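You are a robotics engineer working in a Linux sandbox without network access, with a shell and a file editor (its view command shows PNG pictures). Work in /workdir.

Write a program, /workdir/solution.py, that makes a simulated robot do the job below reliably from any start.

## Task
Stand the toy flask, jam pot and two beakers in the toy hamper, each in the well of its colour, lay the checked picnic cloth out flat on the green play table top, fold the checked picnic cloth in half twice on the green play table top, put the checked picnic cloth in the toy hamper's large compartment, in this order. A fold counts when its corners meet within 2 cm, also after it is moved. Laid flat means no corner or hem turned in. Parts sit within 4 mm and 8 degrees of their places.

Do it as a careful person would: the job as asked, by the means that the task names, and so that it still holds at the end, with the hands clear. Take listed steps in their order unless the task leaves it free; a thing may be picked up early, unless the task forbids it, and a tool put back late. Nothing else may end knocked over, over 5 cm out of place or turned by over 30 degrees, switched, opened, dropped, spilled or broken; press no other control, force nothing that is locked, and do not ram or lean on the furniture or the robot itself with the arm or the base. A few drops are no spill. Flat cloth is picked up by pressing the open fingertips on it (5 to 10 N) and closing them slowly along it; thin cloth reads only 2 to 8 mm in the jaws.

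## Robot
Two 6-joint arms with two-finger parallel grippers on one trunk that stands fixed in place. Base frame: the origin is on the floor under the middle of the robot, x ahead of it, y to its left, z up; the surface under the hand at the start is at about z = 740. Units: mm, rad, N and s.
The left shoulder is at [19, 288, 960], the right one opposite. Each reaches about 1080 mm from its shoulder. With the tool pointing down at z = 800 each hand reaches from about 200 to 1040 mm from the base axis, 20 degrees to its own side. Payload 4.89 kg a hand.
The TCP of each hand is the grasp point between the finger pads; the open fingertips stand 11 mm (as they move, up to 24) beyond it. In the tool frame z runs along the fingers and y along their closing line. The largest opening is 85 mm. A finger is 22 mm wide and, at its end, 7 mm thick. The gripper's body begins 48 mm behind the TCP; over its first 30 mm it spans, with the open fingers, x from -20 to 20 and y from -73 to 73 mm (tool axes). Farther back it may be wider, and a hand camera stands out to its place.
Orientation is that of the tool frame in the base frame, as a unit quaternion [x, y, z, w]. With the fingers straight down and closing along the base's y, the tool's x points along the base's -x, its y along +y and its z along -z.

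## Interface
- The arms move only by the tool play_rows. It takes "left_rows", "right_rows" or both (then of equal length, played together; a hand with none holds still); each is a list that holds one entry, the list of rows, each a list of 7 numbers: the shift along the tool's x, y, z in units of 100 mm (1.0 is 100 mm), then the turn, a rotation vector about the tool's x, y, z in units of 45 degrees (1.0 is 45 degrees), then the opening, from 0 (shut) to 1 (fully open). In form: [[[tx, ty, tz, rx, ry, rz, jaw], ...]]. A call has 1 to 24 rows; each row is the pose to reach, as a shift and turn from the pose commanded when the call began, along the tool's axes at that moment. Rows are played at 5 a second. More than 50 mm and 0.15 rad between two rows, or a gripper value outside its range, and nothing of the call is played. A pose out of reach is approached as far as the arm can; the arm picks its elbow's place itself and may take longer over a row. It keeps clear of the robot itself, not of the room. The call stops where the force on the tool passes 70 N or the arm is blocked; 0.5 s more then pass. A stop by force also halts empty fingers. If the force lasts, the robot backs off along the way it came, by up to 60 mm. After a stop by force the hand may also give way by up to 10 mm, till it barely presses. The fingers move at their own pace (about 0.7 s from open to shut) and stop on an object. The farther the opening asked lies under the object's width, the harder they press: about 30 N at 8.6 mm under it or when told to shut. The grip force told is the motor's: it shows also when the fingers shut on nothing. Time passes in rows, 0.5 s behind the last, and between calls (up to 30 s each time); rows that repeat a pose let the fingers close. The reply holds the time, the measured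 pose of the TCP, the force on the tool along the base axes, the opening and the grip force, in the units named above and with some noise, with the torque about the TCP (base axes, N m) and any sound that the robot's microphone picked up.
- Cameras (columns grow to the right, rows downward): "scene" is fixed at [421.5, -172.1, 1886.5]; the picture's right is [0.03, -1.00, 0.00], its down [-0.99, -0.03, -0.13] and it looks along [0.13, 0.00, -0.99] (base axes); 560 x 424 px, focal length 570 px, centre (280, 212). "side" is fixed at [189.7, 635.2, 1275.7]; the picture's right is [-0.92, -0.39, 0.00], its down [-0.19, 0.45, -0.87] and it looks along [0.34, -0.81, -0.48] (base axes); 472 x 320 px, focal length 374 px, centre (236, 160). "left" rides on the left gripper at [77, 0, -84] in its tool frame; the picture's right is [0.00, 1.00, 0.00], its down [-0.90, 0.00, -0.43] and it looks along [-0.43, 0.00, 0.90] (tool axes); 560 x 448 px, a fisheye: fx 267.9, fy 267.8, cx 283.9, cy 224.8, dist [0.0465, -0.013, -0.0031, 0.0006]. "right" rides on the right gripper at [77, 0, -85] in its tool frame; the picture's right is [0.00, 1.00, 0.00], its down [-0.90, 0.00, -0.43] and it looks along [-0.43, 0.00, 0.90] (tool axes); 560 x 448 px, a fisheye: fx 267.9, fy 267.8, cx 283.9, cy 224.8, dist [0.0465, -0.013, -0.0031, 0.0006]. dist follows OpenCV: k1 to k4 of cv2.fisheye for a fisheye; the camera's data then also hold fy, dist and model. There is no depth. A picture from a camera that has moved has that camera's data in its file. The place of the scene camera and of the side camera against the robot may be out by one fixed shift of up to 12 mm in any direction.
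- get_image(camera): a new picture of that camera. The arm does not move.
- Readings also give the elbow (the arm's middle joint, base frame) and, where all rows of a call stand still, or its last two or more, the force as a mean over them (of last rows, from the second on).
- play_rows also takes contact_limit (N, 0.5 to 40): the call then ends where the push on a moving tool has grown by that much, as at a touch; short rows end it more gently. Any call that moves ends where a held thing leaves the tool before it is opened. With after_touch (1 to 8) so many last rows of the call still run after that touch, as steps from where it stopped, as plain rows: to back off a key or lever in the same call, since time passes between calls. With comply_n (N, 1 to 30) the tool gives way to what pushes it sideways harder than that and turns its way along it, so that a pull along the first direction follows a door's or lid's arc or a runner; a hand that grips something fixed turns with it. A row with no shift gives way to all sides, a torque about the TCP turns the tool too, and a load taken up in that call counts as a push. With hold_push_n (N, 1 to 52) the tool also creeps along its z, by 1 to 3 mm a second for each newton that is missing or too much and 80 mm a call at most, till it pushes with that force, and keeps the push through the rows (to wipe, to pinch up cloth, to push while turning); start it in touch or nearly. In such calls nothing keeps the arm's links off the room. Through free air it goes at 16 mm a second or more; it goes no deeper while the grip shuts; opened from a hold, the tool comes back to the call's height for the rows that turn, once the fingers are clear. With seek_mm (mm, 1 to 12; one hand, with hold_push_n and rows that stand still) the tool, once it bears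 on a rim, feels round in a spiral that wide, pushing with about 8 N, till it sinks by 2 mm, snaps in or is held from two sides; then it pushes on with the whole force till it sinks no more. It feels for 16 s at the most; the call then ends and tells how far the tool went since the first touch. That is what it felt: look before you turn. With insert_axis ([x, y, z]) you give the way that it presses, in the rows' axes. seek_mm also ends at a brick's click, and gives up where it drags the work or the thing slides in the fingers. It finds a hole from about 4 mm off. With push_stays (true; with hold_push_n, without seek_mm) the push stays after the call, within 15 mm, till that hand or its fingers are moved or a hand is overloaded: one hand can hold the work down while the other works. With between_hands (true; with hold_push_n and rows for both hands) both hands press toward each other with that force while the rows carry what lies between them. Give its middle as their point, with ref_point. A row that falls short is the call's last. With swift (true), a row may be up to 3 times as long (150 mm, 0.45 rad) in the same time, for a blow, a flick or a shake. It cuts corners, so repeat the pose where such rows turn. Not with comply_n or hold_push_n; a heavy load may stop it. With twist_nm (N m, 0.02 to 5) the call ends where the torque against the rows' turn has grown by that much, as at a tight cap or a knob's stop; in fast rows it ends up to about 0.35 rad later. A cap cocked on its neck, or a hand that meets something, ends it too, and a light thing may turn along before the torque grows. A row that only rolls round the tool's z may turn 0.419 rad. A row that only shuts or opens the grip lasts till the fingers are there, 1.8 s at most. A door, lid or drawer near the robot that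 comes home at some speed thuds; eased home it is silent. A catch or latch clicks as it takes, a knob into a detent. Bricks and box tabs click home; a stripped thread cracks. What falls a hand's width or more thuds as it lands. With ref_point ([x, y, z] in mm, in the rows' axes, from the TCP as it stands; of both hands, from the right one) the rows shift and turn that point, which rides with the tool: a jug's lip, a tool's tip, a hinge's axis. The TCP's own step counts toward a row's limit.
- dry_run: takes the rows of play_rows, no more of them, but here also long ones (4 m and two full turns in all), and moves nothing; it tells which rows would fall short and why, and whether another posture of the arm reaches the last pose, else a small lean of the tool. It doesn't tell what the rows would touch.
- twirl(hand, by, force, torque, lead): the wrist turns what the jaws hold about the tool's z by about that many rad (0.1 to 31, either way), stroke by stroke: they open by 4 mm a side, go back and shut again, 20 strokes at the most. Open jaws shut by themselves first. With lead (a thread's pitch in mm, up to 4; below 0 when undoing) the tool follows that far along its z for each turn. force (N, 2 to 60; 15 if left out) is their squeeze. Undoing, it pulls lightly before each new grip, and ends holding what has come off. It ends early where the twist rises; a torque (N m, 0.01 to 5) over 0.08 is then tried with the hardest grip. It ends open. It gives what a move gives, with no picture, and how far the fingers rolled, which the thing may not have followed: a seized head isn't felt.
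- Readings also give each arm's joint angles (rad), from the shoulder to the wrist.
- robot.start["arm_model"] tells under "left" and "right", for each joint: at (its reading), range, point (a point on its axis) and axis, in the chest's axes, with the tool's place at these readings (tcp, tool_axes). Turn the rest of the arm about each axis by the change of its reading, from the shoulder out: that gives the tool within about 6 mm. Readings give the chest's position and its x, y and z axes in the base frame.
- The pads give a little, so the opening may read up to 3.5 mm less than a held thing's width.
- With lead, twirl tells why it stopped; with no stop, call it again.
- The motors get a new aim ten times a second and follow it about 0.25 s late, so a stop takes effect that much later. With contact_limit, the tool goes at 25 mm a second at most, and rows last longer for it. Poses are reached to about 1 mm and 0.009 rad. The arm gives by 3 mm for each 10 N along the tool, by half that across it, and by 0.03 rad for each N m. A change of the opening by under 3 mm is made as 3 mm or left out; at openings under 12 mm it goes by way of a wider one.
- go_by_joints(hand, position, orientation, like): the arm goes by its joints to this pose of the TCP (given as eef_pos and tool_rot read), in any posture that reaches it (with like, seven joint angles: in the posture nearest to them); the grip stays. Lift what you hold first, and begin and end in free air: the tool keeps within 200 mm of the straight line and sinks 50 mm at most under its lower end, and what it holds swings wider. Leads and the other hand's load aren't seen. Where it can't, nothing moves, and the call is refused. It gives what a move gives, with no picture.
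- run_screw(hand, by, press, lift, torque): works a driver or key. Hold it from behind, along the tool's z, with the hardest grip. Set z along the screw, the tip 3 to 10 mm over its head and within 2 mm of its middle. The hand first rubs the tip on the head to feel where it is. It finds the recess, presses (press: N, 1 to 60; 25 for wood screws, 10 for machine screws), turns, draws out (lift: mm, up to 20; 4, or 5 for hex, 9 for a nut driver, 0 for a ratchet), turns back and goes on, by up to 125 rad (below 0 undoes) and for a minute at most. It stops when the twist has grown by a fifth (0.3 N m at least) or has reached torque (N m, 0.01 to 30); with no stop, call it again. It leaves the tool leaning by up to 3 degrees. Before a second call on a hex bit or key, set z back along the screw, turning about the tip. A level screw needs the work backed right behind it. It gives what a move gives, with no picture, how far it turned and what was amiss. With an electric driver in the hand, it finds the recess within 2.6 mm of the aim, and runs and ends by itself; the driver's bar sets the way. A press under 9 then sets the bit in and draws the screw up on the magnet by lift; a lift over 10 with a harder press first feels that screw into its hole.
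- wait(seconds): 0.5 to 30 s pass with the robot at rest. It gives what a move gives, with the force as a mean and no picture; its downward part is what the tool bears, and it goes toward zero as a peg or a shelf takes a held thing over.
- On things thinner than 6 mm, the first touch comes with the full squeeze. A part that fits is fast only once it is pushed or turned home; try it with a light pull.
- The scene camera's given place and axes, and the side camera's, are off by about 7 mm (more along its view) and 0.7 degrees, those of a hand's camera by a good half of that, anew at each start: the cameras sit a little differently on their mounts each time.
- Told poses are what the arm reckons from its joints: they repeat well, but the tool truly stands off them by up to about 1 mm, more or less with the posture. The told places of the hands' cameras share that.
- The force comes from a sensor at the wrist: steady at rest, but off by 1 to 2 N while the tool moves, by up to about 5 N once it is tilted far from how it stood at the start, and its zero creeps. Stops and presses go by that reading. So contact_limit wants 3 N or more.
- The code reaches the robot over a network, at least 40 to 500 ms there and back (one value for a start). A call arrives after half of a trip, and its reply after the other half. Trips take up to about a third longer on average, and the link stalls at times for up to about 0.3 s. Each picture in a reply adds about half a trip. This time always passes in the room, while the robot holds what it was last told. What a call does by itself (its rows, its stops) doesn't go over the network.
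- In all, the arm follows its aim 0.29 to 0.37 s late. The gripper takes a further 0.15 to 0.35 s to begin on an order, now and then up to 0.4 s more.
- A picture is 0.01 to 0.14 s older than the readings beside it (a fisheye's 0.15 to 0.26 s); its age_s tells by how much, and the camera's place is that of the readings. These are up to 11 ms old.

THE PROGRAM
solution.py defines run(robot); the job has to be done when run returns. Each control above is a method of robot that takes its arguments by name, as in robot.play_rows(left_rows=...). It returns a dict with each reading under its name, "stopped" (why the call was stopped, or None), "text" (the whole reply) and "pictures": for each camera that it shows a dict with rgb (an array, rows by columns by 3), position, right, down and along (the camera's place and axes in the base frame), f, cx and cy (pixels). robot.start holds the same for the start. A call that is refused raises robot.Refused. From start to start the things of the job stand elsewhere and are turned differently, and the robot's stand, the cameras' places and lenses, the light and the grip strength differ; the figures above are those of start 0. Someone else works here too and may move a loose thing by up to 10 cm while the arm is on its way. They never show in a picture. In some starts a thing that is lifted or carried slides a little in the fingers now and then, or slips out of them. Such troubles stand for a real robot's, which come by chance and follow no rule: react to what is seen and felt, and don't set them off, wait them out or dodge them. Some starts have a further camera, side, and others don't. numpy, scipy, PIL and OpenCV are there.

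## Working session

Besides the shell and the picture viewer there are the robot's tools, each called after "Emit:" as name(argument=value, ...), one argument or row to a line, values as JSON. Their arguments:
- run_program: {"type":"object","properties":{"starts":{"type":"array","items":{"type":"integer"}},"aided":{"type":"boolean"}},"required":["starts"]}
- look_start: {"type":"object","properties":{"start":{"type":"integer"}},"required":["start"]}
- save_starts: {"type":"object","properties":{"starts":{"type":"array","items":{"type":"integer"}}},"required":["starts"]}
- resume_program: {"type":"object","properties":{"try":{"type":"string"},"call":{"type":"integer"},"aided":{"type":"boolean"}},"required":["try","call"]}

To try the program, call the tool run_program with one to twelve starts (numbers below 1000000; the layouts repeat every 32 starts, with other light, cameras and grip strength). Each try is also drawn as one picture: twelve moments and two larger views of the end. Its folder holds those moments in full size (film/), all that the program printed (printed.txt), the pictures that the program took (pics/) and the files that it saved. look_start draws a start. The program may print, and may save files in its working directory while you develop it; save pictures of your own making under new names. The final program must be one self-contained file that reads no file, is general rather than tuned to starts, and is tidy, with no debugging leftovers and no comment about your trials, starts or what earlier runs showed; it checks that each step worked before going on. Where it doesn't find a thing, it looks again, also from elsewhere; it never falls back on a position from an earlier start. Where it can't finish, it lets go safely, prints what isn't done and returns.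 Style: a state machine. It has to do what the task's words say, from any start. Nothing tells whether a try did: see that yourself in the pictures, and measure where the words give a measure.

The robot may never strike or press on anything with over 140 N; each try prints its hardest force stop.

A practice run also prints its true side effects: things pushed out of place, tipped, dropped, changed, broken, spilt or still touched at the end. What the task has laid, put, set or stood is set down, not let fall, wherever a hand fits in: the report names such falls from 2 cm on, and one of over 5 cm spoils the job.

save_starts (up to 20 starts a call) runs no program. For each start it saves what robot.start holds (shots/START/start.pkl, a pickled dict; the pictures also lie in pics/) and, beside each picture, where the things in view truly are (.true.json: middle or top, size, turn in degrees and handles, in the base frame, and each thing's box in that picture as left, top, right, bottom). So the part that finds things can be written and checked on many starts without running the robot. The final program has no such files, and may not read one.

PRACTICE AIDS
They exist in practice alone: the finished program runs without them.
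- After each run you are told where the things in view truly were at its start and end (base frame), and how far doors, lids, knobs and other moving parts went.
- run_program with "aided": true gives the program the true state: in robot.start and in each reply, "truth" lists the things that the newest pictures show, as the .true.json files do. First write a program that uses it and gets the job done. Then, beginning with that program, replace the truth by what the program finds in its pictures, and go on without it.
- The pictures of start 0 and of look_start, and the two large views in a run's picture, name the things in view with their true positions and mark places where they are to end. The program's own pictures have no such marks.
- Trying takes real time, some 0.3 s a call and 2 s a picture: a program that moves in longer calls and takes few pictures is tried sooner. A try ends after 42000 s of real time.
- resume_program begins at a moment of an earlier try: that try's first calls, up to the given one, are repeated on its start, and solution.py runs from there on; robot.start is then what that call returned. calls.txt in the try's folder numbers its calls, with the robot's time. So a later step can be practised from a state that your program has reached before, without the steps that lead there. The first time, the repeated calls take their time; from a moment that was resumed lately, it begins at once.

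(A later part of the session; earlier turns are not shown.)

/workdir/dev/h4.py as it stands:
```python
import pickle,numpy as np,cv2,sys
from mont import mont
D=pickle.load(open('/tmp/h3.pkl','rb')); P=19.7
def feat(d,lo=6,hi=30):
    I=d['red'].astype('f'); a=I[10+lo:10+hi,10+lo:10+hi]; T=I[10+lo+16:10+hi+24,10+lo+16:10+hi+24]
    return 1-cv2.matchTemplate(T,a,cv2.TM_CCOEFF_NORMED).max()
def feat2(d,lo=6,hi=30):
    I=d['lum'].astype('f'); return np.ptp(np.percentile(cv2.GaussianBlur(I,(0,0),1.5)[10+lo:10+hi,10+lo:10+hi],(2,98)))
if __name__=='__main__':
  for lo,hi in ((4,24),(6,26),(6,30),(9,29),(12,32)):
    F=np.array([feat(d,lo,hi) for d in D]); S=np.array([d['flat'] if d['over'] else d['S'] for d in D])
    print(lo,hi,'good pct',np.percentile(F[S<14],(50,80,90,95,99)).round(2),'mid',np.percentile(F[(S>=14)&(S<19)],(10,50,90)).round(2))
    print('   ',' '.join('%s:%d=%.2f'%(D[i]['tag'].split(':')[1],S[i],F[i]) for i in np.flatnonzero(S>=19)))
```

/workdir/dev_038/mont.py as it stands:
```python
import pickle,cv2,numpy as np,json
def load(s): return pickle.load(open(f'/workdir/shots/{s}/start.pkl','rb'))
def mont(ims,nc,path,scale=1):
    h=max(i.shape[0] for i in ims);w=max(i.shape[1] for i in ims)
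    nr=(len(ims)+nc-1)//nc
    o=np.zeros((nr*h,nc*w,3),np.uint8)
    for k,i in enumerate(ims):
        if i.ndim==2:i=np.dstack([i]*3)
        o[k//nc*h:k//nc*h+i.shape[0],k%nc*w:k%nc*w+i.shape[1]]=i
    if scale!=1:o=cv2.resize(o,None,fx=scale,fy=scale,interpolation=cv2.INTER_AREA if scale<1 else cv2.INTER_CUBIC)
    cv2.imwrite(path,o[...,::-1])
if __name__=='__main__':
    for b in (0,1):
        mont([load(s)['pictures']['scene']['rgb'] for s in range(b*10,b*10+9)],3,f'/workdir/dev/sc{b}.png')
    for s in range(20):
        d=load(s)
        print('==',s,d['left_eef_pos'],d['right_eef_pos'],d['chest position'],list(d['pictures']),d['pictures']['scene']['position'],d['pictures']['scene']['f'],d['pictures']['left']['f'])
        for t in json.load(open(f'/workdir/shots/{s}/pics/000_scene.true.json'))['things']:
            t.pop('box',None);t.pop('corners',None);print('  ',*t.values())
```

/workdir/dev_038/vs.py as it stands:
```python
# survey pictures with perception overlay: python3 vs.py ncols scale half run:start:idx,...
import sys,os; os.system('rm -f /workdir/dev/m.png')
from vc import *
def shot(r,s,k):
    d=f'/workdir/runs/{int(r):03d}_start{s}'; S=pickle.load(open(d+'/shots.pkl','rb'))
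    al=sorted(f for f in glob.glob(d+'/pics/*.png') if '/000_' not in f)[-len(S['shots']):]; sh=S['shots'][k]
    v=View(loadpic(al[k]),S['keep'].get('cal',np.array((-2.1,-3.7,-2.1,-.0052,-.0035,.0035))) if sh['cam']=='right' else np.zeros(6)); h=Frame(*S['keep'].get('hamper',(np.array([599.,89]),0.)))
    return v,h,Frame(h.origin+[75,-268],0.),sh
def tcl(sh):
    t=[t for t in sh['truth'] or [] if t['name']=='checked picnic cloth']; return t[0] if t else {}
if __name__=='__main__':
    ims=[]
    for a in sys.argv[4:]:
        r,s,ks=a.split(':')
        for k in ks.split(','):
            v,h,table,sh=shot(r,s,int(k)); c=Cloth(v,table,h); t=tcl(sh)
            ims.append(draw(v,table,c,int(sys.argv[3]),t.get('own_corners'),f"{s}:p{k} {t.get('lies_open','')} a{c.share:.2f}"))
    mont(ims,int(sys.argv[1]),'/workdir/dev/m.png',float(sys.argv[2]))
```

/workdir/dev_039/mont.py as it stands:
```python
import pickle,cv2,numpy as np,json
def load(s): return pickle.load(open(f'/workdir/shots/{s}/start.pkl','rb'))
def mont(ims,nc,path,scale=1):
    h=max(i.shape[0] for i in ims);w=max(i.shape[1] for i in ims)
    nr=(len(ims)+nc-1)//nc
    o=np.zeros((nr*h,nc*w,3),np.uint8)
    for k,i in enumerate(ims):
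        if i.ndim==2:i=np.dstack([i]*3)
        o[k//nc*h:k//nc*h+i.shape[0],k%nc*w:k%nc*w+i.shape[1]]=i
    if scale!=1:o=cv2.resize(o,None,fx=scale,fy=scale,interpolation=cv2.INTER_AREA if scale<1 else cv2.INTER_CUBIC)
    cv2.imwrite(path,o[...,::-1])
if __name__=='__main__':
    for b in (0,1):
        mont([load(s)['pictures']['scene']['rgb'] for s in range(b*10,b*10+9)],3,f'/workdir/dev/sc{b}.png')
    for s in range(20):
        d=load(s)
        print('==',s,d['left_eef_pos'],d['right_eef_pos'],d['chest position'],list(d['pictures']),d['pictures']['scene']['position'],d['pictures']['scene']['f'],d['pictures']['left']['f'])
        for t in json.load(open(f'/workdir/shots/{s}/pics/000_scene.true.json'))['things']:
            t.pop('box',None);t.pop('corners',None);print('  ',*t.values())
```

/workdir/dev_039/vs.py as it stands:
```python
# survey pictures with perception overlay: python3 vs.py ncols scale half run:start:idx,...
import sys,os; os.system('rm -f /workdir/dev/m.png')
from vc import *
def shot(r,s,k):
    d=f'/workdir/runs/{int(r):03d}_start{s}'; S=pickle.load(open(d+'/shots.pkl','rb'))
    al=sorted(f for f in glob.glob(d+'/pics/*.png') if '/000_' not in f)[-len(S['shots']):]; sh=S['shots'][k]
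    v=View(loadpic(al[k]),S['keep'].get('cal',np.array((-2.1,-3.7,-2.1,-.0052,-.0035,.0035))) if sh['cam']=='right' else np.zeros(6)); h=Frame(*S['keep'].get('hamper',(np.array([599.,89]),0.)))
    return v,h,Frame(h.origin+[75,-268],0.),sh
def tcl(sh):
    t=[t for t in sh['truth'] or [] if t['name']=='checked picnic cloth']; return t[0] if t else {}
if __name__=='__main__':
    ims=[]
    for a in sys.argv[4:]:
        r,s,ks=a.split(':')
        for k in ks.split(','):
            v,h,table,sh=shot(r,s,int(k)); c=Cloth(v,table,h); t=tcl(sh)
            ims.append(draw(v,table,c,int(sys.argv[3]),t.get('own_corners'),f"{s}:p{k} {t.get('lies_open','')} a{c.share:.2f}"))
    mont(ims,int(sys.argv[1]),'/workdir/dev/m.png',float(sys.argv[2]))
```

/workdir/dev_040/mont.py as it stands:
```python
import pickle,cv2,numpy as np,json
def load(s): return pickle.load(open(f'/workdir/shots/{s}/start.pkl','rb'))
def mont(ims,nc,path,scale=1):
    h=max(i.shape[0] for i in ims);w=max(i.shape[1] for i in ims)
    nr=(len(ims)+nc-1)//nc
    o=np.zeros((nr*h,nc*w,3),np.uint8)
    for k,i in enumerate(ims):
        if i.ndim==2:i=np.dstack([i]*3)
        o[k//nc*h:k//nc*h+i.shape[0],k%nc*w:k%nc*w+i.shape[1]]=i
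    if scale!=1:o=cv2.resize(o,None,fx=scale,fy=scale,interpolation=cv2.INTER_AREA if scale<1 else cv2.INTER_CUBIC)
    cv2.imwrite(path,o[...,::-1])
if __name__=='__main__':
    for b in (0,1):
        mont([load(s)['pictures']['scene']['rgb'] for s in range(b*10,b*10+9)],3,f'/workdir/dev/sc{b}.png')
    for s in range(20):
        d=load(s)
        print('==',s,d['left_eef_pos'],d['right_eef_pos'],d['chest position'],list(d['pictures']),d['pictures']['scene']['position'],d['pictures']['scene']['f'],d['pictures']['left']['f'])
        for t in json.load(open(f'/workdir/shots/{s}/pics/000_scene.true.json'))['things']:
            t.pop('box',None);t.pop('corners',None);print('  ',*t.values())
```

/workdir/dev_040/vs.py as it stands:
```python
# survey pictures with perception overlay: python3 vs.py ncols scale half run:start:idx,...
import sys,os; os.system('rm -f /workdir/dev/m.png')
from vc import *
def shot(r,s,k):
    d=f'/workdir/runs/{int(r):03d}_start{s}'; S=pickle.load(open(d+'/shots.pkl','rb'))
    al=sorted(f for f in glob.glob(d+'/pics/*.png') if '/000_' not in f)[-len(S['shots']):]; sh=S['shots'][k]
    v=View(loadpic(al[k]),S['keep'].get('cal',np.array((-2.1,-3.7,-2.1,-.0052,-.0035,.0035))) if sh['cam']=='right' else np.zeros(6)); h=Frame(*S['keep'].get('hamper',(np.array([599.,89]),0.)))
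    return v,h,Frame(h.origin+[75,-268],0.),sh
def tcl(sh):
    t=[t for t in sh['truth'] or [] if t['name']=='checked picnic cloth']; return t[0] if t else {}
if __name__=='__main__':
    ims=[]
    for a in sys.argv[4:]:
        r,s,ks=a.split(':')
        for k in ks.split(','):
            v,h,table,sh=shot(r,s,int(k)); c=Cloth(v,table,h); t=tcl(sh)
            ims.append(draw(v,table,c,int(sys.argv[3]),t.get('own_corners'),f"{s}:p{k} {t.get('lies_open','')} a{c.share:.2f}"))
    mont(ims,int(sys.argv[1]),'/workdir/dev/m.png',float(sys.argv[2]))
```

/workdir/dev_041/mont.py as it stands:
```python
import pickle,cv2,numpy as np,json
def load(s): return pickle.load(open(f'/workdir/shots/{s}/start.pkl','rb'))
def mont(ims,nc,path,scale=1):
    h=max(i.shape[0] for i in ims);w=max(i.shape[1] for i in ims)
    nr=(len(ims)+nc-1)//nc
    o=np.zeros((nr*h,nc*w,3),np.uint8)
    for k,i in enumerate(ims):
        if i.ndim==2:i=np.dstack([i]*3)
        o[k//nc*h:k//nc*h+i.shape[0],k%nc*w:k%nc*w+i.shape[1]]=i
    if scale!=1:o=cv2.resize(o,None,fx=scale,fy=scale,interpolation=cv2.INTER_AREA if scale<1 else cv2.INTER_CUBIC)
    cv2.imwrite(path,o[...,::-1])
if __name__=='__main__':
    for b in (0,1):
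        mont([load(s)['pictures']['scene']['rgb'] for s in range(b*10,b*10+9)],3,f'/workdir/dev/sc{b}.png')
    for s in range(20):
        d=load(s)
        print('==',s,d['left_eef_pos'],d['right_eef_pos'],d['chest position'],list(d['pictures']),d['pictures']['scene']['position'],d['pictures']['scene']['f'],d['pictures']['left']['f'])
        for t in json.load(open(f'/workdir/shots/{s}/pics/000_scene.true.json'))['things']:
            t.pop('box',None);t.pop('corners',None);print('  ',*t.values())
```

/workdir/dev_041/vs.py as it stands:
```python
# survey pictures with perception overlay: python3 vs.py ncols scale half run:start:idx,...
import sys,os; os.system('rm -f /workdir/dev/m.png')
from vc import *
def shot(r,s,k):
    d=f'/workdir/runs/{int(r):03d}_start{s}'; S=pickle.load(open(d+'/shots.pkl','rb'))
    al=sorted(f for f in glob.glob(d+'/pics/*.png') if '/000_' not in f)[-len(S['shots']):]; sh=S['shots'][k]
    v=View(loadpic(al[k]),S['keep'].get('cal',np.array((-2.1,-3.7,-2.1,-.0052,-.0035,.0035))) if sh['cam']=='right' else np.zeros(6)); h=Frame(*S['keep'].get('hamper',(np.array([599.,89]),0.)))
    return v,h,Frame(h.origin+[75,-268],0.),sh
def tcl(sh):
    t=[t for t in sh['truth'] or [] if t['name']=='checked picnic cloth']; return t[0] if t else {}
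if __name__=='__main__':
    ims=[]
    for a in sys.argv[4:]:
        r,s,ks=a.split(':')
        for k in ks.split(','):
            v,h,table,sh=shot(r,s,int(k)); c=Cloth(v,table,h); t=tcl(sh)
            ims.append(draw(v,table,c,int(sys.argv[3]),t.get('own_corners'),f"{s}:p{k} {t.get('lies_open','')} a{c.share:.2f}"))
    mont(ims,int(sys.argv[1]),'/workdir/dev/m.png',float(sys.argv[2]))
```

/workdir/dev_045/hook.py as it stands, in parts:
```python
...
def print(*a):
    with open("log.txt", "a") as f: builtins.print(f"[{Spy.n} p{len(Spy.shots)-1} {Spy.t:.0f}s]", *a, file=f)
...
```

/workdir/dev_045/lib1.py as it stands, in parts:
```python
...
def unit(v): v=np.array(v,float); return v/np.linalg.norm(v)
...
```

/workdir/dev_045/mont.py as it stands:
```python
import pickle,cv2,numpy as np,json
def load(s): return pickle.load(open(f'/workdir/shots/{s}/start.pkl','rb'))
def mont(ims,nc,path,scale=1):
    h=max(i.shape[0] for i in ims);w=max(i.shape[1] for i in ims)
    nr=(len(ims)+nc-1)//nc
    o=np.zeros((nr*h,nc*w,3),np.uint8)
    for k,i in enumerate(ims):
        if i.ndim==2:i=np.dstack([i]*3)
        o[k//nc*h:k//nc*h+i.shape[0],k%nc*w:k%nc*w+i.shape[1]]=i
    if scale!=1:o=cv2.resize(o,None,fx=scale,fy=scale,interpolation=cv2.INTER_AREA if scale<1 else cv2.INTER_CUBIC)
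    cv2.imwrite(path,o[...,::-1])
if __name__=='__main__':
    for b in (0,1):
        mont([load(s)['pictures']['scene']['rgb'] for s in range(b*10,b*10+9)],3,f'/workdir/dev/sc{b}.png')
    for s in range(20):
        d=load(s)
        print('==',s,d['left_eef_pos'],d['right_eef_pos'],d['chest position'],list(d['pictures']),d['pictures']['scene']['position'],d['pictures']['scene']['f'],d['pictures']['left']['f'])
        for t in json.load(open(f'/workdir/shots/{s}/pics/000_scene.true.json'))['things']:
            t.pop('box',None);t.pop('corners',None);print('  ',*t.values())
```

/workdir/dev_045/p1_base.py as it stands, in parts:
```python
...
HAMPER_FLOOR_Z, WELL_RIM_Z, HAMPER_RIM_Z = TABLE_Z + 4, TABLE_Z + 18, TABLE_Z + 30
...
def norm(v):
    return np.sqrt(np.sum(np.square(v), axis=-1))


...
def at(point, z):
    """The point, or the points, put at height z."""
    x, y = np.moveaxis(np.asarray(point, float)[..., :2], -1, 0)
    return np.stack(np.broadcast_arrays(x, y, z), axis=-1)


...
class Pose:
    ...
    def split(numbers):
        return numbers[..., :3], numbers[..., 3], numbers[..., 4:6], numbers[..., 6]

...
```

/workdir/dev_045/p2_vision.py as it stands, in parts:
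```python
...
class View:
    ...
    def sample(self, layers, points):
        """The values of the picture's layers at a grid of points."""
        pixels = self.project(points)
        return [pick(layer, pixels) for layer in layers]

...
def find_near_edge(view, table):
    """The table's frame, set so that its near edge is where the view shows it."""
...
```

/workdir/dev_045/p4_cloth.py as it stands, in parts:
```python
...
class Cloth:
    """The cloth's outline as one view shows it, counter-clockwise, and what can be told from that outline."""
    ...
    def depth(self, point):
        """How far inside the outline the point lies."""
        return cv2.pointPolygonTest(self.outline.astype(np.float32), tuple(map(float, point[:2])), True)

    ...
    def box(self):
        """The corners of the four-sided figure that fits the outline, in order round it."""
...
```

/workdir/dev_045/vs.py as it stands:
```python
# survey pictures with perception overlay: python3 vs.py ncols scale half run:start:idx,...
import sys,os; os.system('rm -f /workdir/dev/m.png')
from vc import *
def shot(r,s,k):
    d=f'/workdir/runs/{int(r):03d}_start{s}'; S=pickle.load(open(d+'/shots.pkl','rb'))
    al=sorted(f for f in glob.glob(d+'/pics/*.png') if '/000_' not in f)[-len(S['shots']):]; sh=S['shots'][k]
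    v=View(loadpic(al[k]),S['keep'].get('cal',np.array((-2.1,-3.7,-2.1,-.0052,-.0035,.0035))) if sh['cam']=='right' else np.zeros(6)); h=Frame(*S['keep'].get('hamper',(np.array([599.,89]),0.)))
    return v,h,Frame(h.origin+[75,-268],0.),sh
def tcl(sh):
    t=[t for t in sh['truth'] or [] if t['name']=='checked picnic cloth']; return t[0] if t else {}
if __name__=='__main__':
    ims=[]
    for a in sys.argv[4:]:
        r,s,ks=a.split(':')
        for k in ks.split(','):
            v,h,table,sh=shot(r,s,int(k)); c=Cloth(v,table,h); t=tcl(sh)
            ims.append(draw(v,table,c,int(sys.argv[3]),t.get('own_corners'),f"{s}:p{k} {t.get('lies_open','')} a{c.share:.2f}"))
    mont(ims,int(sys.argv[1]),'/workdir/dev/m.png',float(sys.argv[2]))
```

View /workdir/dev/m.png

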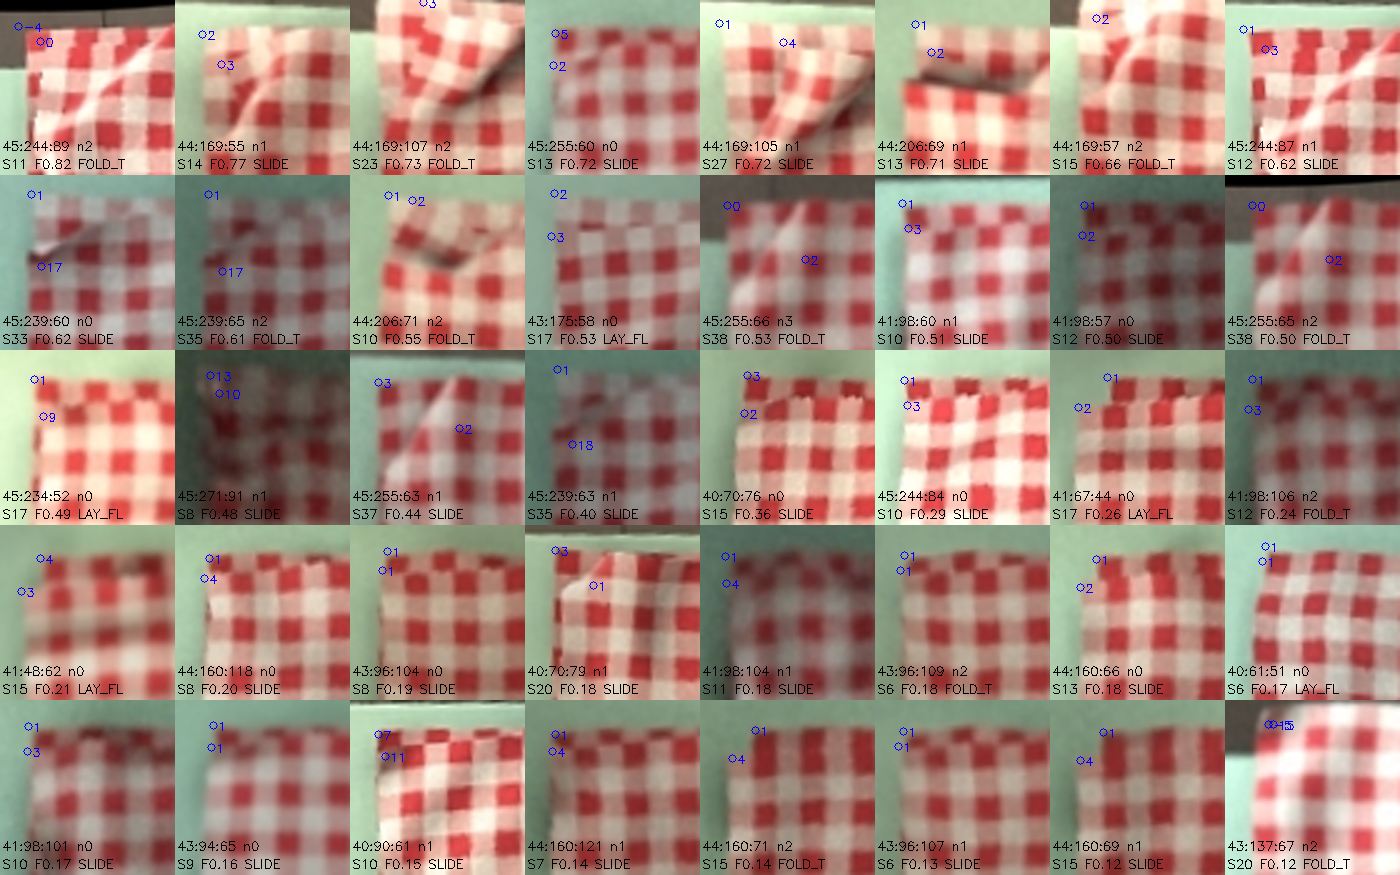

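```bash
cd /workdir/dev; cat > h6.py <<'E'
# all box corners of flat-accepted, half and quarter views
import sys,re; A=sys.argv[1:]; sys.argv=sys.argv[:1]
from vs import *
out=[]
for r in A:
  for f in sorted(glob.glob(f'/workdir/runs/{r}_start*/log.txt')):
    s=f.split('start')[1].split('/')[0]; L=open(f).read().split('\n'); st=0
    for i,l in enumerate(L):
        w=l.split('] ',1)[-1].split()
        if not w: continue
        if w[0]=='==': st={'FOLD_ONCE':1,'FOLD_TWICE':2,'SLIDE':st,'PACK':3,'CHECK':3}.get(w[1],0)
        if w[0] in('SEE','END') and 'share' in l:
            k=int(l.split()[1][1:]); nxt=([m.split()[-1] for m in L[i:] if '== ' in m]+['DONE'])[0]
            if not st and nxt!='FOLD_ONCE': continue
            v,h,table,sh=shot(r,s,k); table=find_near_edge(v,table) if st<3 else table; z=HAMPER_FLOOR_Z+6 if st==3 else 742.; c=Cloth(v,table,h,z); t=tcl(sh)
            if not t or not c.seen: continue
            C=np.array(t['own_corners']); K=[]
            for j,b in enumerate(c.box):
                u,w=unit(np.array([c.box[(j+1)%4]-b,c.box[j-1]-b])); X,Y=np.meshgrid(np.arange(-10,100.),np.arange(-10,100.),indexing='ij')
                P=at(b+X[...,None]*u+Y[...,None]*w,z); red,lum,rgb=v.sample([v.red,v.log[...,0],v.rgb],P)
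                K.append(dict(red=red,lum=lum,rgb=rgb.astype(np.uint8),C=[[(q[:2]-b)@u,(q[:2]-b)@w,q[2]-740] for q in C if norm(q[:2]-b)<70],gap=-c.depth(b)))
            out.append(dict(tag=f'{r}:{s}:{k}',st=st,nxt=nxt,C=C,K=K,unev=c.unevenness,sides=c.sides,share=c.share,cam=v.position,box=c.box))
pickle.dump(out,open('/tmp/h6.pkl','wb')); print(len(out))
E
python3 h6.py 040 041 043 044 045
cat > h7.py <<'E'
from h4 import *
E=pickle.load(open('/tmp/h6.pkl','rb')); nr=np.linalg.norm
F=[feat(k) if 0 else feat(k,6,26) for e in E if e['st']==1 for k in e['K'] if not k['C']]; print('crease corners',np.percentile(F,(50,80,90,95,99)).round(2))
K=[(k,e) for e in E if e['st']==0 for k in e['K'] if k['C']]; z=np.array([k['C'][0][2] for k,e in K])
for lo,hi in ((1,14),(2,18),(3,22),(6,26)):
    F=np.array([feat(k,lo,hi) for k,e in K]); print('flat',lo,hi,np.percentile(F[z<5],(50,80,90,95,99)).round(2),' '.join('%d=%.2f'%(z[i],F[i]) for i in np.argsort(-z)[:22]))
for st in (2,3):
  print('st',st)
  for e in sorted((e for e in E if e['st']==st),key=lambda e:-nr(e['C'][:,None]-e['C'],axis=-1).max()):
    S=nr(e['C'][:,None]-e['C'],axis=-1).max(); o=np.argmax([len(k['C']) for k in e['K']])
    if st==3 or S>15.5 and e['nxt']!='LAY_FLAT': print(e['tag'],'S%d'%S,e['nxt'][:5],'unev %.1f'%e['unev'],np.sort(e['sides']).astype(int),'sh %.3f'%e['share'],'open F%.2f gap %d'%(feat(e['K'][o],6,26),e['K'][o]['gap']),'others %.2f'%max(feat(k,6,26) for j,k in enumerate(e['K']) if j!=o))
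E
python3 h7.py
```

```text
502
crease corners [0.03 0.05 0.11 0.22 0.54]
flat 1 14 [0.07 0.09 0.13 0.2  0.35] 21=0.07 19=0.08 18=0.06 18=0.07 15=0.15 14=0.02 14=0.06 14=0.10 12=0.11 11=0.08 11=0.03 11=0.06 11=0.05 10=0.04 10=0.07 10=0.04 10=0.08 9=0.10 9=0.04 9=0.14 9=0.06 9=0.05
flat 2 18 [0.07 0.13 0.2  0.27 0.53] 21=0.10 19=0.11 18=0.08 18=0.16 15=0.16 14=0.02 14=0.07 14=0.15 12=0.14 11=0.04 11=0.03 11=0.08 11=0.05 10=0.05 10=0.07 10=0.04 10=0.06 9=0.13 9=0.03 9=0.13 9=0.05 9=0.06
flat 3 22 [0.06 0.16 0.21 0.33 0.64] 21=0.08 19=0.14 18=0.09 18=0.24 15=0.17 14=0.02 14=0.08 14=0.16 12=0.13 11=0.05 11=0.02 11=0.08 11=0.03 10=0.05 10=0.03 10=0.04 10=0.04 9=0.15 9=0.04 9=0.12 9=0.04 9=0.06
flat 6 26 [0.03 0.07 0.12 0.2  0.46] 21=0.02 19=0.03 18=0.02 18=0.11 15=0.15 14=0.02 14=0.06 14=0.04 12=0.05 11=0.10 11=0.02 11=0.01 11=0.04 10=0.02 10=0.01 10=0.03 10=0.02 9=0.09 9=0.11 9=0.02 9=0.08 9=0.02
st 2
041:98:116 S299 SLIDE unev 5.3 [147 147 296 299] sh 0.526 open F0.22 gap 4 others 0.03
041:98:114 S298 SLIDE unev 10.0 [146 146 285 291] sh 0.508 open F0.21 gap 3 others 0.05
043:96:81 S297 FOLD_ unev 8.4 [147 148 295 298] sh 0.526 open F0.02 gap 5 others 0.06
043:96:83 S297 FOLD_ unev 9.9 [147 148 296 298] sh 0.526 open F0.03 gap 6 others 0.05
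040:89:97 S296 SLIDE unev 5.0 [146 149 296 297] sh 0.530 open F0.03 gap 4 others 0.08
040:89:101 S296 FOLD_ unev 5.1 [146 150 296 297] sh 0.531 open F0.03 gap 3 others 0.05
040:89:102 S296 FOLD_ unev 5.1 [146 149 296 297] sh 0.531 open F0.02 gap 3 others 0.04
043:140:118 S296 FOLD_ unev 7.2 [147 148 285 291] sh 0.512 open F0.02 gap 2 others 0.04
043:140:120 S296 FOLD_ unev 6.5 [147 148 285 291] sh 0.511 open F0.01 gap 3 others 0.04
043:140:122 S296 DONE unev 6.7 [148 149 285 290] sh 0.514 open F0.02 gap 2 others 0.05
043:96:111 S295 FOLD_ unev 8.6 [144 147 289 293] sh 0.509 open F0.20 gap 4 others 0.02
043:96:113 S295 FOLD_ unev 8.4 [144 146 289 292] sh 0.509 open F0.18 gap 4 others 0.02
043:96:115 S295 DONE unev 8.0 [144 147 289 292] sh 0.509 open F0.17 gap 3 others 0.01
041:98:120 S295 FOLD_ unev 10.2 [146 148 284 288] sh 0.506 open F0.02 gap 10 others 0.13
043:140:54 S295 FOLD_ unev 15.2 [144 149 294 301] sh 0.522 open F0.02 gap 2 others 0.13
043:140:55 S295 FOLD_ unev 15.4 [143 149 294 301] sh 0.521 open F0.02 gap 2 others 0.12
040:89:99 S295 SLIDE unev 5.4 [147 149 297 297] sh 0.532 open F0.03 gap 2 others 0.07
040:66:103 S295 FOLD_ unev 9.9 [146 146 285 286] sh 0.501 open F0.02 gap 3 others 0.04
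043:137:69 S294 FOLD_ unev 4.4 [147 151 287 291] sh 0.520 open F0.10 gap 3 others 0.05
043:137:71 S294 FOLD_ unev 4.2 [147 150 288 291] sh 0.520 open F0.12 gap 3 others 0.05
041:98:118 S294 SLIDE unev 6.4 [146 147 296 297] sh 0.524 open F0.02 gap 1 others 0.16
040:66:97 S293 SLIDE unev 4.0 [144 148 288 289] sh 0.508 open F0.02 gap 3 others 0.04
040:66:101 S293 SLIDE unev 7.4 [145 148 285 285] sh 0.502 open F0.01 gap 3 others 0.03
040:66:93 S293 SLIDE unev 7.2 [146 148 283 284] sh 0.502 open F0.03 gap 7 others 0.04
040:66:95 S292 SLIDE unev 11.2 [145 149 271 285] sh 0.489 open F0.01 gap 2 others 0.03
040:66:91 S292 SLIDE unev 4.0 [144 148 292 294] sh 0.517 open F0.02 gap 3 others 0.03
040:66:89 S291 SLIDE unev 3.9 [145 147 286 289] sh 0.508 open F0.02 gap 2 others 0.04
040:66:99 S291 SLIDE unev 4.8 [145 148 294 295] sh 0.519 open F0.01 gap 4 others 0.03
041:67:125 S291 SLIDE unev 14.0 [146 147 295 301] sh 0.526 open F0.02 gap 5 others 0.47
041:67:124 S290 SLIDE unev 14.7 [146 149 293 294] sh 0.518 open F0.05 gap 14 others 0.06
041:67:126 S290 FOLD_ unev 13.6 [147 147 294 298] sh 0.522 open F0.02 gap 13 others 0.06
041:67:127 S290 FOLD_ unev 13.9 [147 148 294 299] sh 0.523 open F0.03 gap 13 others 0.11
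041:98:112 S289 SLIDE unev 10.0 [146 147 267 273] sh 0.477 open F0.02 gap 10 others 0.22
043:130:96 S288 FOLD_ unev 8.4 [149 151 290 291] sh 0.524 open F0.02 gap 0 others 0.06
043:130:98 S288 FOLD_ unev 8.3 [150 150 290 291] sh 0.524 open F0.02 gap 2 others 0.06
040:66:86 S285 SLIDE unev 33.3 [144 148 278 283] sh 0.477 open F0.03 gap 3 others 0.08
040:66:87 S285 SLIDE unev 10.6 [145 148 277 283] sh 0.493 open F0.13 gap 6 others 0.04
045:255:82 S133 PACK unev 4.7 [147 149 151 152] sh 0.271 open F0.04 gap 4 others 0.02
045:255:80 S133 SLIDE unev 4.0 [146 150 152 154] sh 0.276 open F0.03 gap 3 others 0.03
045:255:77 S133 SLIDE unev 4.1 [147 151 153 154] sh 0.278 open F0.02 gap 3 others 0.03
041:67:136 S38 DONE unev 14.4 [149 150 150 168] sh 0.283 open F0.32 gap 14 others 0.22
044:160:134 S30 DONE unev 14.5 [146 148 149 162] sh 0.276 open F0.25 gap 14 others 0.07
045:248:74 S24 SLIDE unev 9.0 [147 150 152 157] sh 0.276 open F0.12 gap 9 others 0.07
045:248:77 S24 SLIDE unev 7.3 [148 149 152 155] sh 0.276 open F0.11 gap 7 others 0.07
045:248:79 S23 PACK unev 13.9 [143 145 147 156] sh 0.259 open F0.17 gap 6 others 0.06
044:172:133 S22 SLIDE unev 8.8 [148 148 150 153] sh 0.271 open F0.07 gap 8 others 0.03
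045:252:100 S21 SLIDE unev 4.1 [148 150 151 152] sh 0.274 open F0.13 gap 3 others 0.05
045:252:102 S20 PACK unev 8.8 [129 138 150 153] sh 0.246 open F0.23 gap 4 others 0.06
044:162:84 S20 SLIDE unev 10.2 [145 149 151 155] sh 0.273 open F0.09 gap 10 others 0.06
044:162:87 S20 SLIDE unev 10.5 [145 148 151 156] sh 0.272 open F0.08 gap 10 others 0.07
045:252:97 S20 SLIDE unev 4.9 [149 150 150 152] sh 0.274 open F0.20 gap 4 others 0.06
044:172:138 S19 PACK unev 11.2 [139 141 148 150] sh 0.249 open F0.02 gap 7 others 0.02
044:172:136 S19 SLIDE unev 8.5 [148 149 150 152] sh 0.270 open F0.05 gap 8 others 0.05
044:162:89 S19 PACK unev 10.2 [136 139 149 157] sh 0.254 open F0.07 gap 10 others 0.07
040:68:71 S18 PACK unev 4.3 [138 141 152 156] sh 0.262 open F0.10 gap 2 others 0.14
045:247:109 S18 SLIDE unev 3.2 [145 146 150 152] sh 0.267 open F0.08 gap 1 others 0.06
045:247:114 S18 PACK unev 10.2 [130 134 146 148] sh 0.234 open F0.11 gap 2 others 0.04
040:68:66 S18 SLIDE unev 6.7 [147 150 153 155] sh 0.276 open F0.17 gap 6 others 0.11
040:73:122 S18 PACK unev 8.8 [133 145 152 153] sh 0.256 open F0.03 gap 1 others 0.05
045:247:112 S17 SLIDE unev 3.1 [145 145 151 151] sh 0.266 open F0.11 gap 1 others 0.05
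045:239:79 S17 PACK unev 7.8 [139 139 148 150] sh 0.253 open F0.37 gap 3 others 0.03
045:239:76 S17 SLIDE unev 3.9 [148 148 150 151] sh 0.269 open F0.38 gap 3 others 0.03
040:76:125 S17 SLIDE unev 3.9 [147 151 151 152] sh 0.273 open F0.03 gap 1 others 0.04
040:68:69 S17 SLIDE unev 8.3 [149 150 154 155] sh 0.279 open F0.15 gap 8 others 0.09
040:76:130 S17 PACK unev 4.5 [143 148 150 151] sh 0.265 open F0.02 gap 3 others 0.04
040:76:128 S16 SLIDE unev 5.9 [148 149 150 150] sh 0.269 open F0.06 gap 3 others 0.04
044:206:85 S16 PACK unev 11.9 [145 147 149 150] sh 0.260 open F0.04 gap 5 others 0.04
045:271:107 S15 PACK unev 11.0 [137 141 146 155] sh 0.249 open F0.05 gap 8 others 0.02
044:206:82 S15 SLIDE unev 5.3 [147 151 151 152] sh 0.273 open F0.04 gap 5 others 0.04
045:244:100 S15 SLIDE unev 3.1 [147 147 150 152] sh 0.271 open F0.04 gap 0 others 0.05
st 3
040:73:131 S158 DONE unev 26.2 [ 92 156 160 163] sh 0.232 open F0.14 gap 4 others 0.69
040:73:133 S158 DONE unev 28.7 [ 92 156 157 159] sh 0.221 open F0.15 gap 5 others 0.87
045:255:91 S133 DONE unev 3.2 [143 144 145 146] sh 0.254 open F0.02 gap 2 others 0.06
041:142:75 S57 LAY_F unev 12.6 [130 144 144 150] sh 0.243 open F0.07 gap 12 others 0.71
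041:142:77 S57 LAY_F unev 11.4 [130 143 145 149] sh 0.241 open F0.06 gap 11 others 0.67
045:252:111 S32 DONE unev 17.6 [140 143 153 160] sh 0.265 open F0.44 gap 17 others 0.06
044:172:147 S24 DONE unev 9.1 [142 144 146 147] sh 0.252 open F0.03 gap 9 others 0.06
040:76:139 S20 DONE unev 6.0 [142 144 146 149] sh 0.255 open F0.05 gap 0 others 0.06
041:100:86 S19 DONE unev 10.9 [140 144 146 154] sh 0.258 open F0.08 gap 10 others 0.07
040:72:81 S19 DONE unev 7.7 [141 144 145 149] sh 0.253 open F0.46 gap 7 others 0.03
040:66:128 S18 DONE unev 10.4 [138 147 148 153] sh 0.260 open F0.01 gap 1 others 0.06
045:247:123 S17 DONE unev 3.4 [138 143 144 147] sh 0.248 open F0.07 gap 1 others 0.08
045:248:88 S17 DONE unev 7.9 [142 146 147 150] sh 0.257 open F0.22 gap 7 others 0.04
044:162:98 S16 DONE unev 10.2 [140 144 146 150] sh 0.253 open F0.02 gap 5 others 0.08
045:239:88 S16 DONE unev 4.1 [141 141 145 151] sh 0.254 open F0.09 gap 1 others 0.08
045:244:114 S15 DONE unev 3.7 [141 144 147 148] sh 0.257 open F0.03 gap 1 others 0.09
043:97:146 S14 DONE unev 5.1 [141 143 145 145] sh 0.251 open F0.03 gap -2 others 0.09
041:142:155 S14 DONE unev 6.1 [141 142 143 148] sh 0.250 open F0.09 gap 6 others 0.06
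040:68:80 S13 DONE unev 8.5 [136 140 148 154] sh 0.248 open F0.12 gap 3 others 0.30
041:105:76 S13 DONE unev 3.6 [138 142 143 146] sh 0.249 open F0.02 gap 1 others 0.04
045:235:73 S12 DONE unev 5.1 [144 144 146 147] sh 0.258 open F0.03 gap 5 others 0.07
044:182:81 S12 DONE unev 4.2 [142 143 143 148] sh 0.251 open F0.00 gap 3 others 0.03
043:132:81 S11 DONE unev 5.0 [141 141 143 151] sh 0.251 open F0.03 gap 3 others 0.06
045:241:75 S11 DONE unev 3.7 [142 143 144 144] sh 0.252 open F0.01 gap 0 others 0.06
041:62:95 S10 DONE unev 3.9 [139 142 143 144] sh 0.245 open F0.08 gap 3 others 0.05
045:271:116 S10 DONE unev 7.3 [143 143 145 146] sh 0.251 open F0.01 gap 4 others 0.05
043:99:72 S9 DONE unev 3.2 [144 145 148 149] sh 0.260 open F0.01 gap 1 others 0.05
044:165:78 S9 DONE unev 4.9 [143 144 145 147] sh 0.256 open F0.02 gap 3 others 0.06
044:190:90 S9 DONE unev 4.3 [143 144 144 144] sh 0.251 open F0.01 gap 4 others 0.07
044:206:94 S9 DONE unev 3.4 [142 144 145 147] sh 0.255 open F0.01 gap 2 others 0.05
041:142:147 S8 PACK unev 16.0 [142 143 146 146] sh 0.247 open F0.04 gap 3 others 0.03
043:101:115 S8 PACK unev 6.6 [136 138 145 150] sh 0.246 open F0.01 gap 2 others 0.04
043:101:118 S8 PACK unev 6.7 [136 138 145 151] sh 0.246 open F0.02 gap 2 others 0.04
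043:101:121 S8 DONE unev 7.9 [137 139 146 152] sh 0.248 open F0.01 gap 3 others 0.03
045:231:100 S8 DONE unev 4.5 [140 141 145 146] sh 0.250 open F0.02 gap 0 others 0.05
044:169:132 S8 DONE unev 4.4 [141 143 145 146] sh 0.252 open F0.01 gap 1 others 0.05
041:88:98 S8 SLIDE unev 7.7 [137 142 144 146] sh 0.244 open F0.02 gap 4 others 0.06
040:89:125 S8 DONE unev 5.0 [140 147 148 148] sh 0.261 open F0.06 gap -2 others 0.04
041:142:143 S8 SLIDE unev 7.7 [143 146 146 148] sh 0.256 open F0.04 gap 2 others 0.04
041:142:145 S7 SLIDE unev 5.2 [144 146 147 147] sh 0.258 open F0.03 gap 3 others 0.05
041:88:96 S7 SLIDE unev 10.2 [106 136 144 146] sh 0.209 open F0.02 gap 3 others 0.07
041:88:100 S7 SLIDE unev 5.9 [144 144 146 146] sh 0.254 open F0.02 gap 3 others 0.08
041:88:102 S7 PACK unev 7.5 [137 138 144 147] sh 0.240 open F0.01 gap 3 others 0.11
041:88:87 S7 SLIDE unev 6.9 [143 145 145 145] sh 0.253 open F0.01 gap 3 others 0.04
041:88:83 S7 SLIDE unev 7.3 [137 141 145 145] sh 0.243 open F0.01 gap 3 others 0.05
041:88:89 S7 PACK unev 7.5 [137 137 144 146] sh 0.240 open F0.01 gap 2 others 0.08
045:234:107 S7 DONE unev 3.5 [142 143 143 144] sh 0.250 open F0.01 gap 0 others 0.04
041:142:142 S7 SLIDE unev 19.8 [120 142 147 150] sh 0.229 open F0.03 gap 2 others 0.03
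041:88:109 S7 LAY_F unev 11.1 [ 88 139 145 147] sh 0.195 open F0.01 gap 3 others 0.25
041:88:74 S6 PACK unev 7.8 [137 138 143 146] sh 0.240 open F0.01 gap 1 others 0.06
041:88:85 S6 SLIDE unev 6.7 [144 145 145 146] sh 0.253 open F0.01 gap 3 others 0.04
043:94:97 S6 DONE unev 3.7 [143 145 146 147] sh 0.256 open F0.02 gap 1 others 0.06
045:240:77 S6 DONE unev 3.0 [140 143 143 146] sh 0.249 open F0.05 gap 0 others 0.06
041:88:72 S6 SLIDE unev 6.6 [144 145 145 145] sh 0.253 open F0.01 gap 2 others 0.03
041:88:81 S6 SLIDE unev 9.2 [104 136 144 145] sh 0.207 open F0.01 gap 3 others 0.06
041:88:66 S5 SLIDE unev 9.7 [102 136 144 146] sh 0.205 open F0.00 gap 2 others 0.06
040:84:83 S5 DONE unev 3.3 [142 143 143 148] sh 0.252 open F0.04 gap 2 others 0.06
041:88:70 S5 SLIDE unev 6.5 [143 144 146 146] sh 0.253 open F0.01 gap 1 others 0.03
041:88:68 S5 SLIDE unev 7.6 [138 140 142 145] sh 0.241 open F0.00 gap 1 others 0.05
044:163:82 S5 DONE unev 3.0 [139 143 144 145] sh 0.248 open F0.02 gap 0 others 0.08
```

```bash
cd /workdir/dev; cat > h8.py <<'E'
from h4 import *
import itertools
E=pickle.load(open('/tmp/h6.pkl','rb')); nr=np.linalg.norm; R=[]
for key,g in itertools.groupby(E,key=lambda e:e['tag'].rsplit(':',1)[0]):
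    g=list(g)
    for i,e in enumerate(g):
        if e['st']==2 and g[i-1]['st']==1 and e['share']<.4:
            S=nr(e['C'][:,None]-e['C'],axis=-1).max(); o=np.argmax([len(k['C']) for k in e['K']]); h=[]
            for x in g[:i][::-1]:
                if x['st']!=1: break
                h.insert(0,x)
            D=nr(h[-2]['C'][:,None,:]-h[-2]['C'],axis=-1); S1=min(max(D[0,1],D[2,3]),max(D[0,3],D[1,2]))
            F1=max(feat(k,6,26) for x in h for k in x['K'] if k['C']); fin=[x for x in g[i:i+7] if x['st']==3]
            L=open('/workdir/runs/%s_start%s/log.txt'%tuple(key.split(':'))).read(); k=int(e['tag'].split(':')[2]); import re; b=re.findall(r' p%d \d+s\] neat 2 (\S+)'%(k+1),L)
            R.append((S,'%-10s S%d u%.1f m%d a%.3f F%.2f g%d b%s | S1 %d F%.2f u%.1f m%d %d| %s'%(e['tag'][1:],S,e['unev'],e['sides'].max(),e['share'],feat(e['K'][o],6,26),e['K'][o]['gap'],b[0] if b else '-',S1,F1,h[0]['unev'],*np.sort(h[0]['sides'])[[1,3]],'%d'%nr(fin[0]['C'][:,None]-fin[0]['C'],axis=-1).max() if fin and e['nxt']=='SLIDE' else e['nxt'][:3])))
for S,l in sorted(R)[::-1]: print(l)
E
python3 h8.py
```

```text
41:48:119  S162 u8.3 m153 a0.277 F0.07 g8 b9.0 | S1 16 F0.03 u13.0 m151 301| LAY
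40:70:90   S147 u11.3 m172 a0.290 F0.17 g11 b- | S1 20 F0.36 u9.8 m150 304| LAY
45:255:77  S133 u4.1 m154 a0.278 F0.02 g3 b5.0 | S1 38 F0.72 u3.7 m148 302| 133
41:98:71   S125 u3.7 m154 a0.273 F0.01 g3 b14.0 | S1 10 F0.51 u6.4 m147 306| LAY
44:160:134 S30 u14.5 m162 a0.276 F0.25 g14 b- | S1 8 F0.20 u5.5 m149 299| DON
45:248:74  S24 u9.0 m157 a0.276 F0.12 g9 b5.0 | S1 21 F0.12 u8.5 m152 300| 17
41:69:63   S24 u11.4 m165 a0.284 F0.05 g5 b- | S1 8 F0.03 u5.8 m149 298| LAY
41:67:87   S24 u21.4 m169 a0.283 F0.02 g4 b- | S1 8 F0.06 u5.6 m151 297| LAY
44:172:133 S22 u8.8 m153 a0.271 F0.07 g8 b8.0 | S1 16 F0.05 u9.8 m151 302| 24
44:162:84  S20 u10.2 m155 a0.273 F0.09 g10 b5.0 | S1 3 F0.04 u6.9 m147 297| 16
45:252:97  S20 u4.9 m152 a0.274 F0.20 g4 b5.0 | S1 20 F0.06 u7.7 m150 300| 32
41:64:59   S19 u15.7 m165 a0.288 F0.08 g3 b- | S1 26 F0.08 u6.9 m151 298| LAY
44:160:82  S19 u4.7 m152 a0.269 F0.02 g4 b10.0 | S1 15 F0.18 u9.1 m149 307| LAY
45:247:109 S18 u3.2 m152 a0.267 F0.08 g1 b9.0 | S1 14 F0.06 u5.8 m150 302| 17
44:172:78  S18 u12.0 m154 a0.274 F0.01 g2 b4.0 | S1 15 F0.04 u6.4 m152 300| LAY
40:68:66   S18 u6.7 m155 a0.276 F0.17 g6 b6.0 | S1 12 F0.07 u11.4 m150 297| 13
43:97:61   S17 u17.1 m165 a0.282 F0.08 g4 b- | S1 6 F0.03 u4.3 m150 298| LAY
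45:239:76  S17 u3.9 m151 a0.269 F0.38 g3 b7.0 | S1 35 F0.62 u5.2 m151 301| 16
40:76:125  S17 u3.9 m152 a0.273 F0.03 g1 b4.0 | S1 8 F0.02 u11.5 m147 302| 20
44:164:84  S16 u17.1 m156 a0.274 F0.05 g2 b11.0 | S1 9 F0.03 u5.1 m150 300| LAY
40:90:72   S16 u13.6 m159 a0.279 F0.02 g3 b- | S1 10 F0.15 u4.6 m148 299| LAY
40:76:66   S16 u11.1 m162 a0.276 F0.00 g0 b3.0 | S1 7 F0.03 u4.9 m150 300| LAY
44:206:82  S15 u5.3 m152 a0.273 F0.04 g5 b4.0 | S1 13 F0.71 u6.4 m150 297| 9
45:244:100 S15 u3.1 m152 a0.271 F0.04 g0 b5.0 | S1 12 F0.82 u3.2 m147 304| 15
44:169:68  S15 u9.7 m152 a0.277 F0.01 g1 b10.0 | S1 14 F0.77 u6.1 m149 300| LAY
45:271:104 S15 u7.6 m154 a0.273 F0.33 g7 b6.0 | S1 12 F0.48 u5.1 m149 301| 10
44:182:67  S14 u6.2 m150 a0.271 F0.03 g6 b3.0 | S1 7 F0.03 u6.3 m153 299| 12
41:100:72  S14 u8.3 m152 a0.273 F0.01 g0 b3.0 | S1 16 F0.07 u4.6 m151 299| 19
43:97:133  S13 u5.1 m151 a0.273 F0.17 g0 b3.0 | S1 12 F0.04 u13.9 m150 302| 14
45:241:61  S13 u5.0 m151 a0.273 F0.01 g2 b4.0 | S1 8 F0.08 u5.9 m151 301| 11
45:235:59  S12 u5.3 m150 a0.271 F0.05 g5 b3.0 | S1 7 F0.02 u6.9 m149 297| 12
41:105:62  S12 u4.1 m150 a0.269 F0.01 g4 b4.0 | S1 9 F0.02 u6.8 m150 297| 13
45:234:93  S11 u4.7 m152 a0.272 F0.01 g3 b5.0 | S1 28 F0.08 u11.6 m152 302| 7
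44:169:118 S11 u5.4 m151 a0.270 F0.01 g2 b6.0 | S1 27 F0.73 u5.3 m151 299| 8
43:94:82   S11 u4.1 m152 a0.275 F0.02 g1 b4.0 | S1 7 F0.16 u5.9 m150 300| 6
41:62:81   S11 u5.4 m151 a0.267 F0.01 g5 b6.0 | S1 8 F0.11 u5.6 m151 297| 10
44:165:64  S11 u7.7 m154 a0.278 F0.02 g0 b4.0 | S1 9 F0.07 u5.6 m148 302| 9
41:142:63  S11 u5.2 m152 a0.273 F0.08 g3 b2.0 | S1 5 F0.03 u6.7 m149 302| 57
40:73:117  S11 u8.0 m154 a0.273 F0.04 g3 b5.0 | S1 11 F0.04 u3.5 m149 296| 158
40:84:69   S10 u2.8 m153 a0.270 F0.02 g1 b4.0 | S1 7 F0.05 u5.8 m149 298| 5
43:99:58   S10 u5.7 m154 a0.283 F0.01 g0 b2.0 | S1 4 F0.04 u5.0 m151 301| 9
43:101:107 S8 u6.2 m152 a0.270 F0.01 g3 b7.0 | S1 13 F0.04 u7.6 m151 303| 8
41:142:130 S8 u5.0 m150 a0.269 F0.05 g3 b6.0 | S1 9 F0.07 u10.2 m149 299| 7
43:132:67  S8 u6.0 m152 a0.277 F0.02 g3 b4.0 | S1 7 F0.05 u5.0 m151 304| 11
45:231:86  S8 u9.2 m153 a0.275 F0.02 g0 b3.0 | S1 7 F0.10 u7.4 m152 302| 8
40:72:67   S7 u3.9 m154 a0.266 F0.02 g2 b5.0 | S1 4 F0.04 u5.0 m149 297| 19
45:240:64  S6 u5.1 m151 a0.270 F0.04 g2 b4.0 | S1 9 F0.04 u5.8 m149 299| 6
44:190:76  S6 u5.0 m151 a0.271 F0.00 g4 b5.0 | S1 5 F0.08 u8.8 m149 299| 9
41:88:54   S6 u4.9 m153 a0.269 F0.01 g2 b3.0 | S1 2 F0.03 u5.9 m151 298| 5
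44:163:68  S5 u6.2 m150 a0.265 F0.02 g1 b2.0 | S1 6 F0.03 u6.2 m151 295| 5
```

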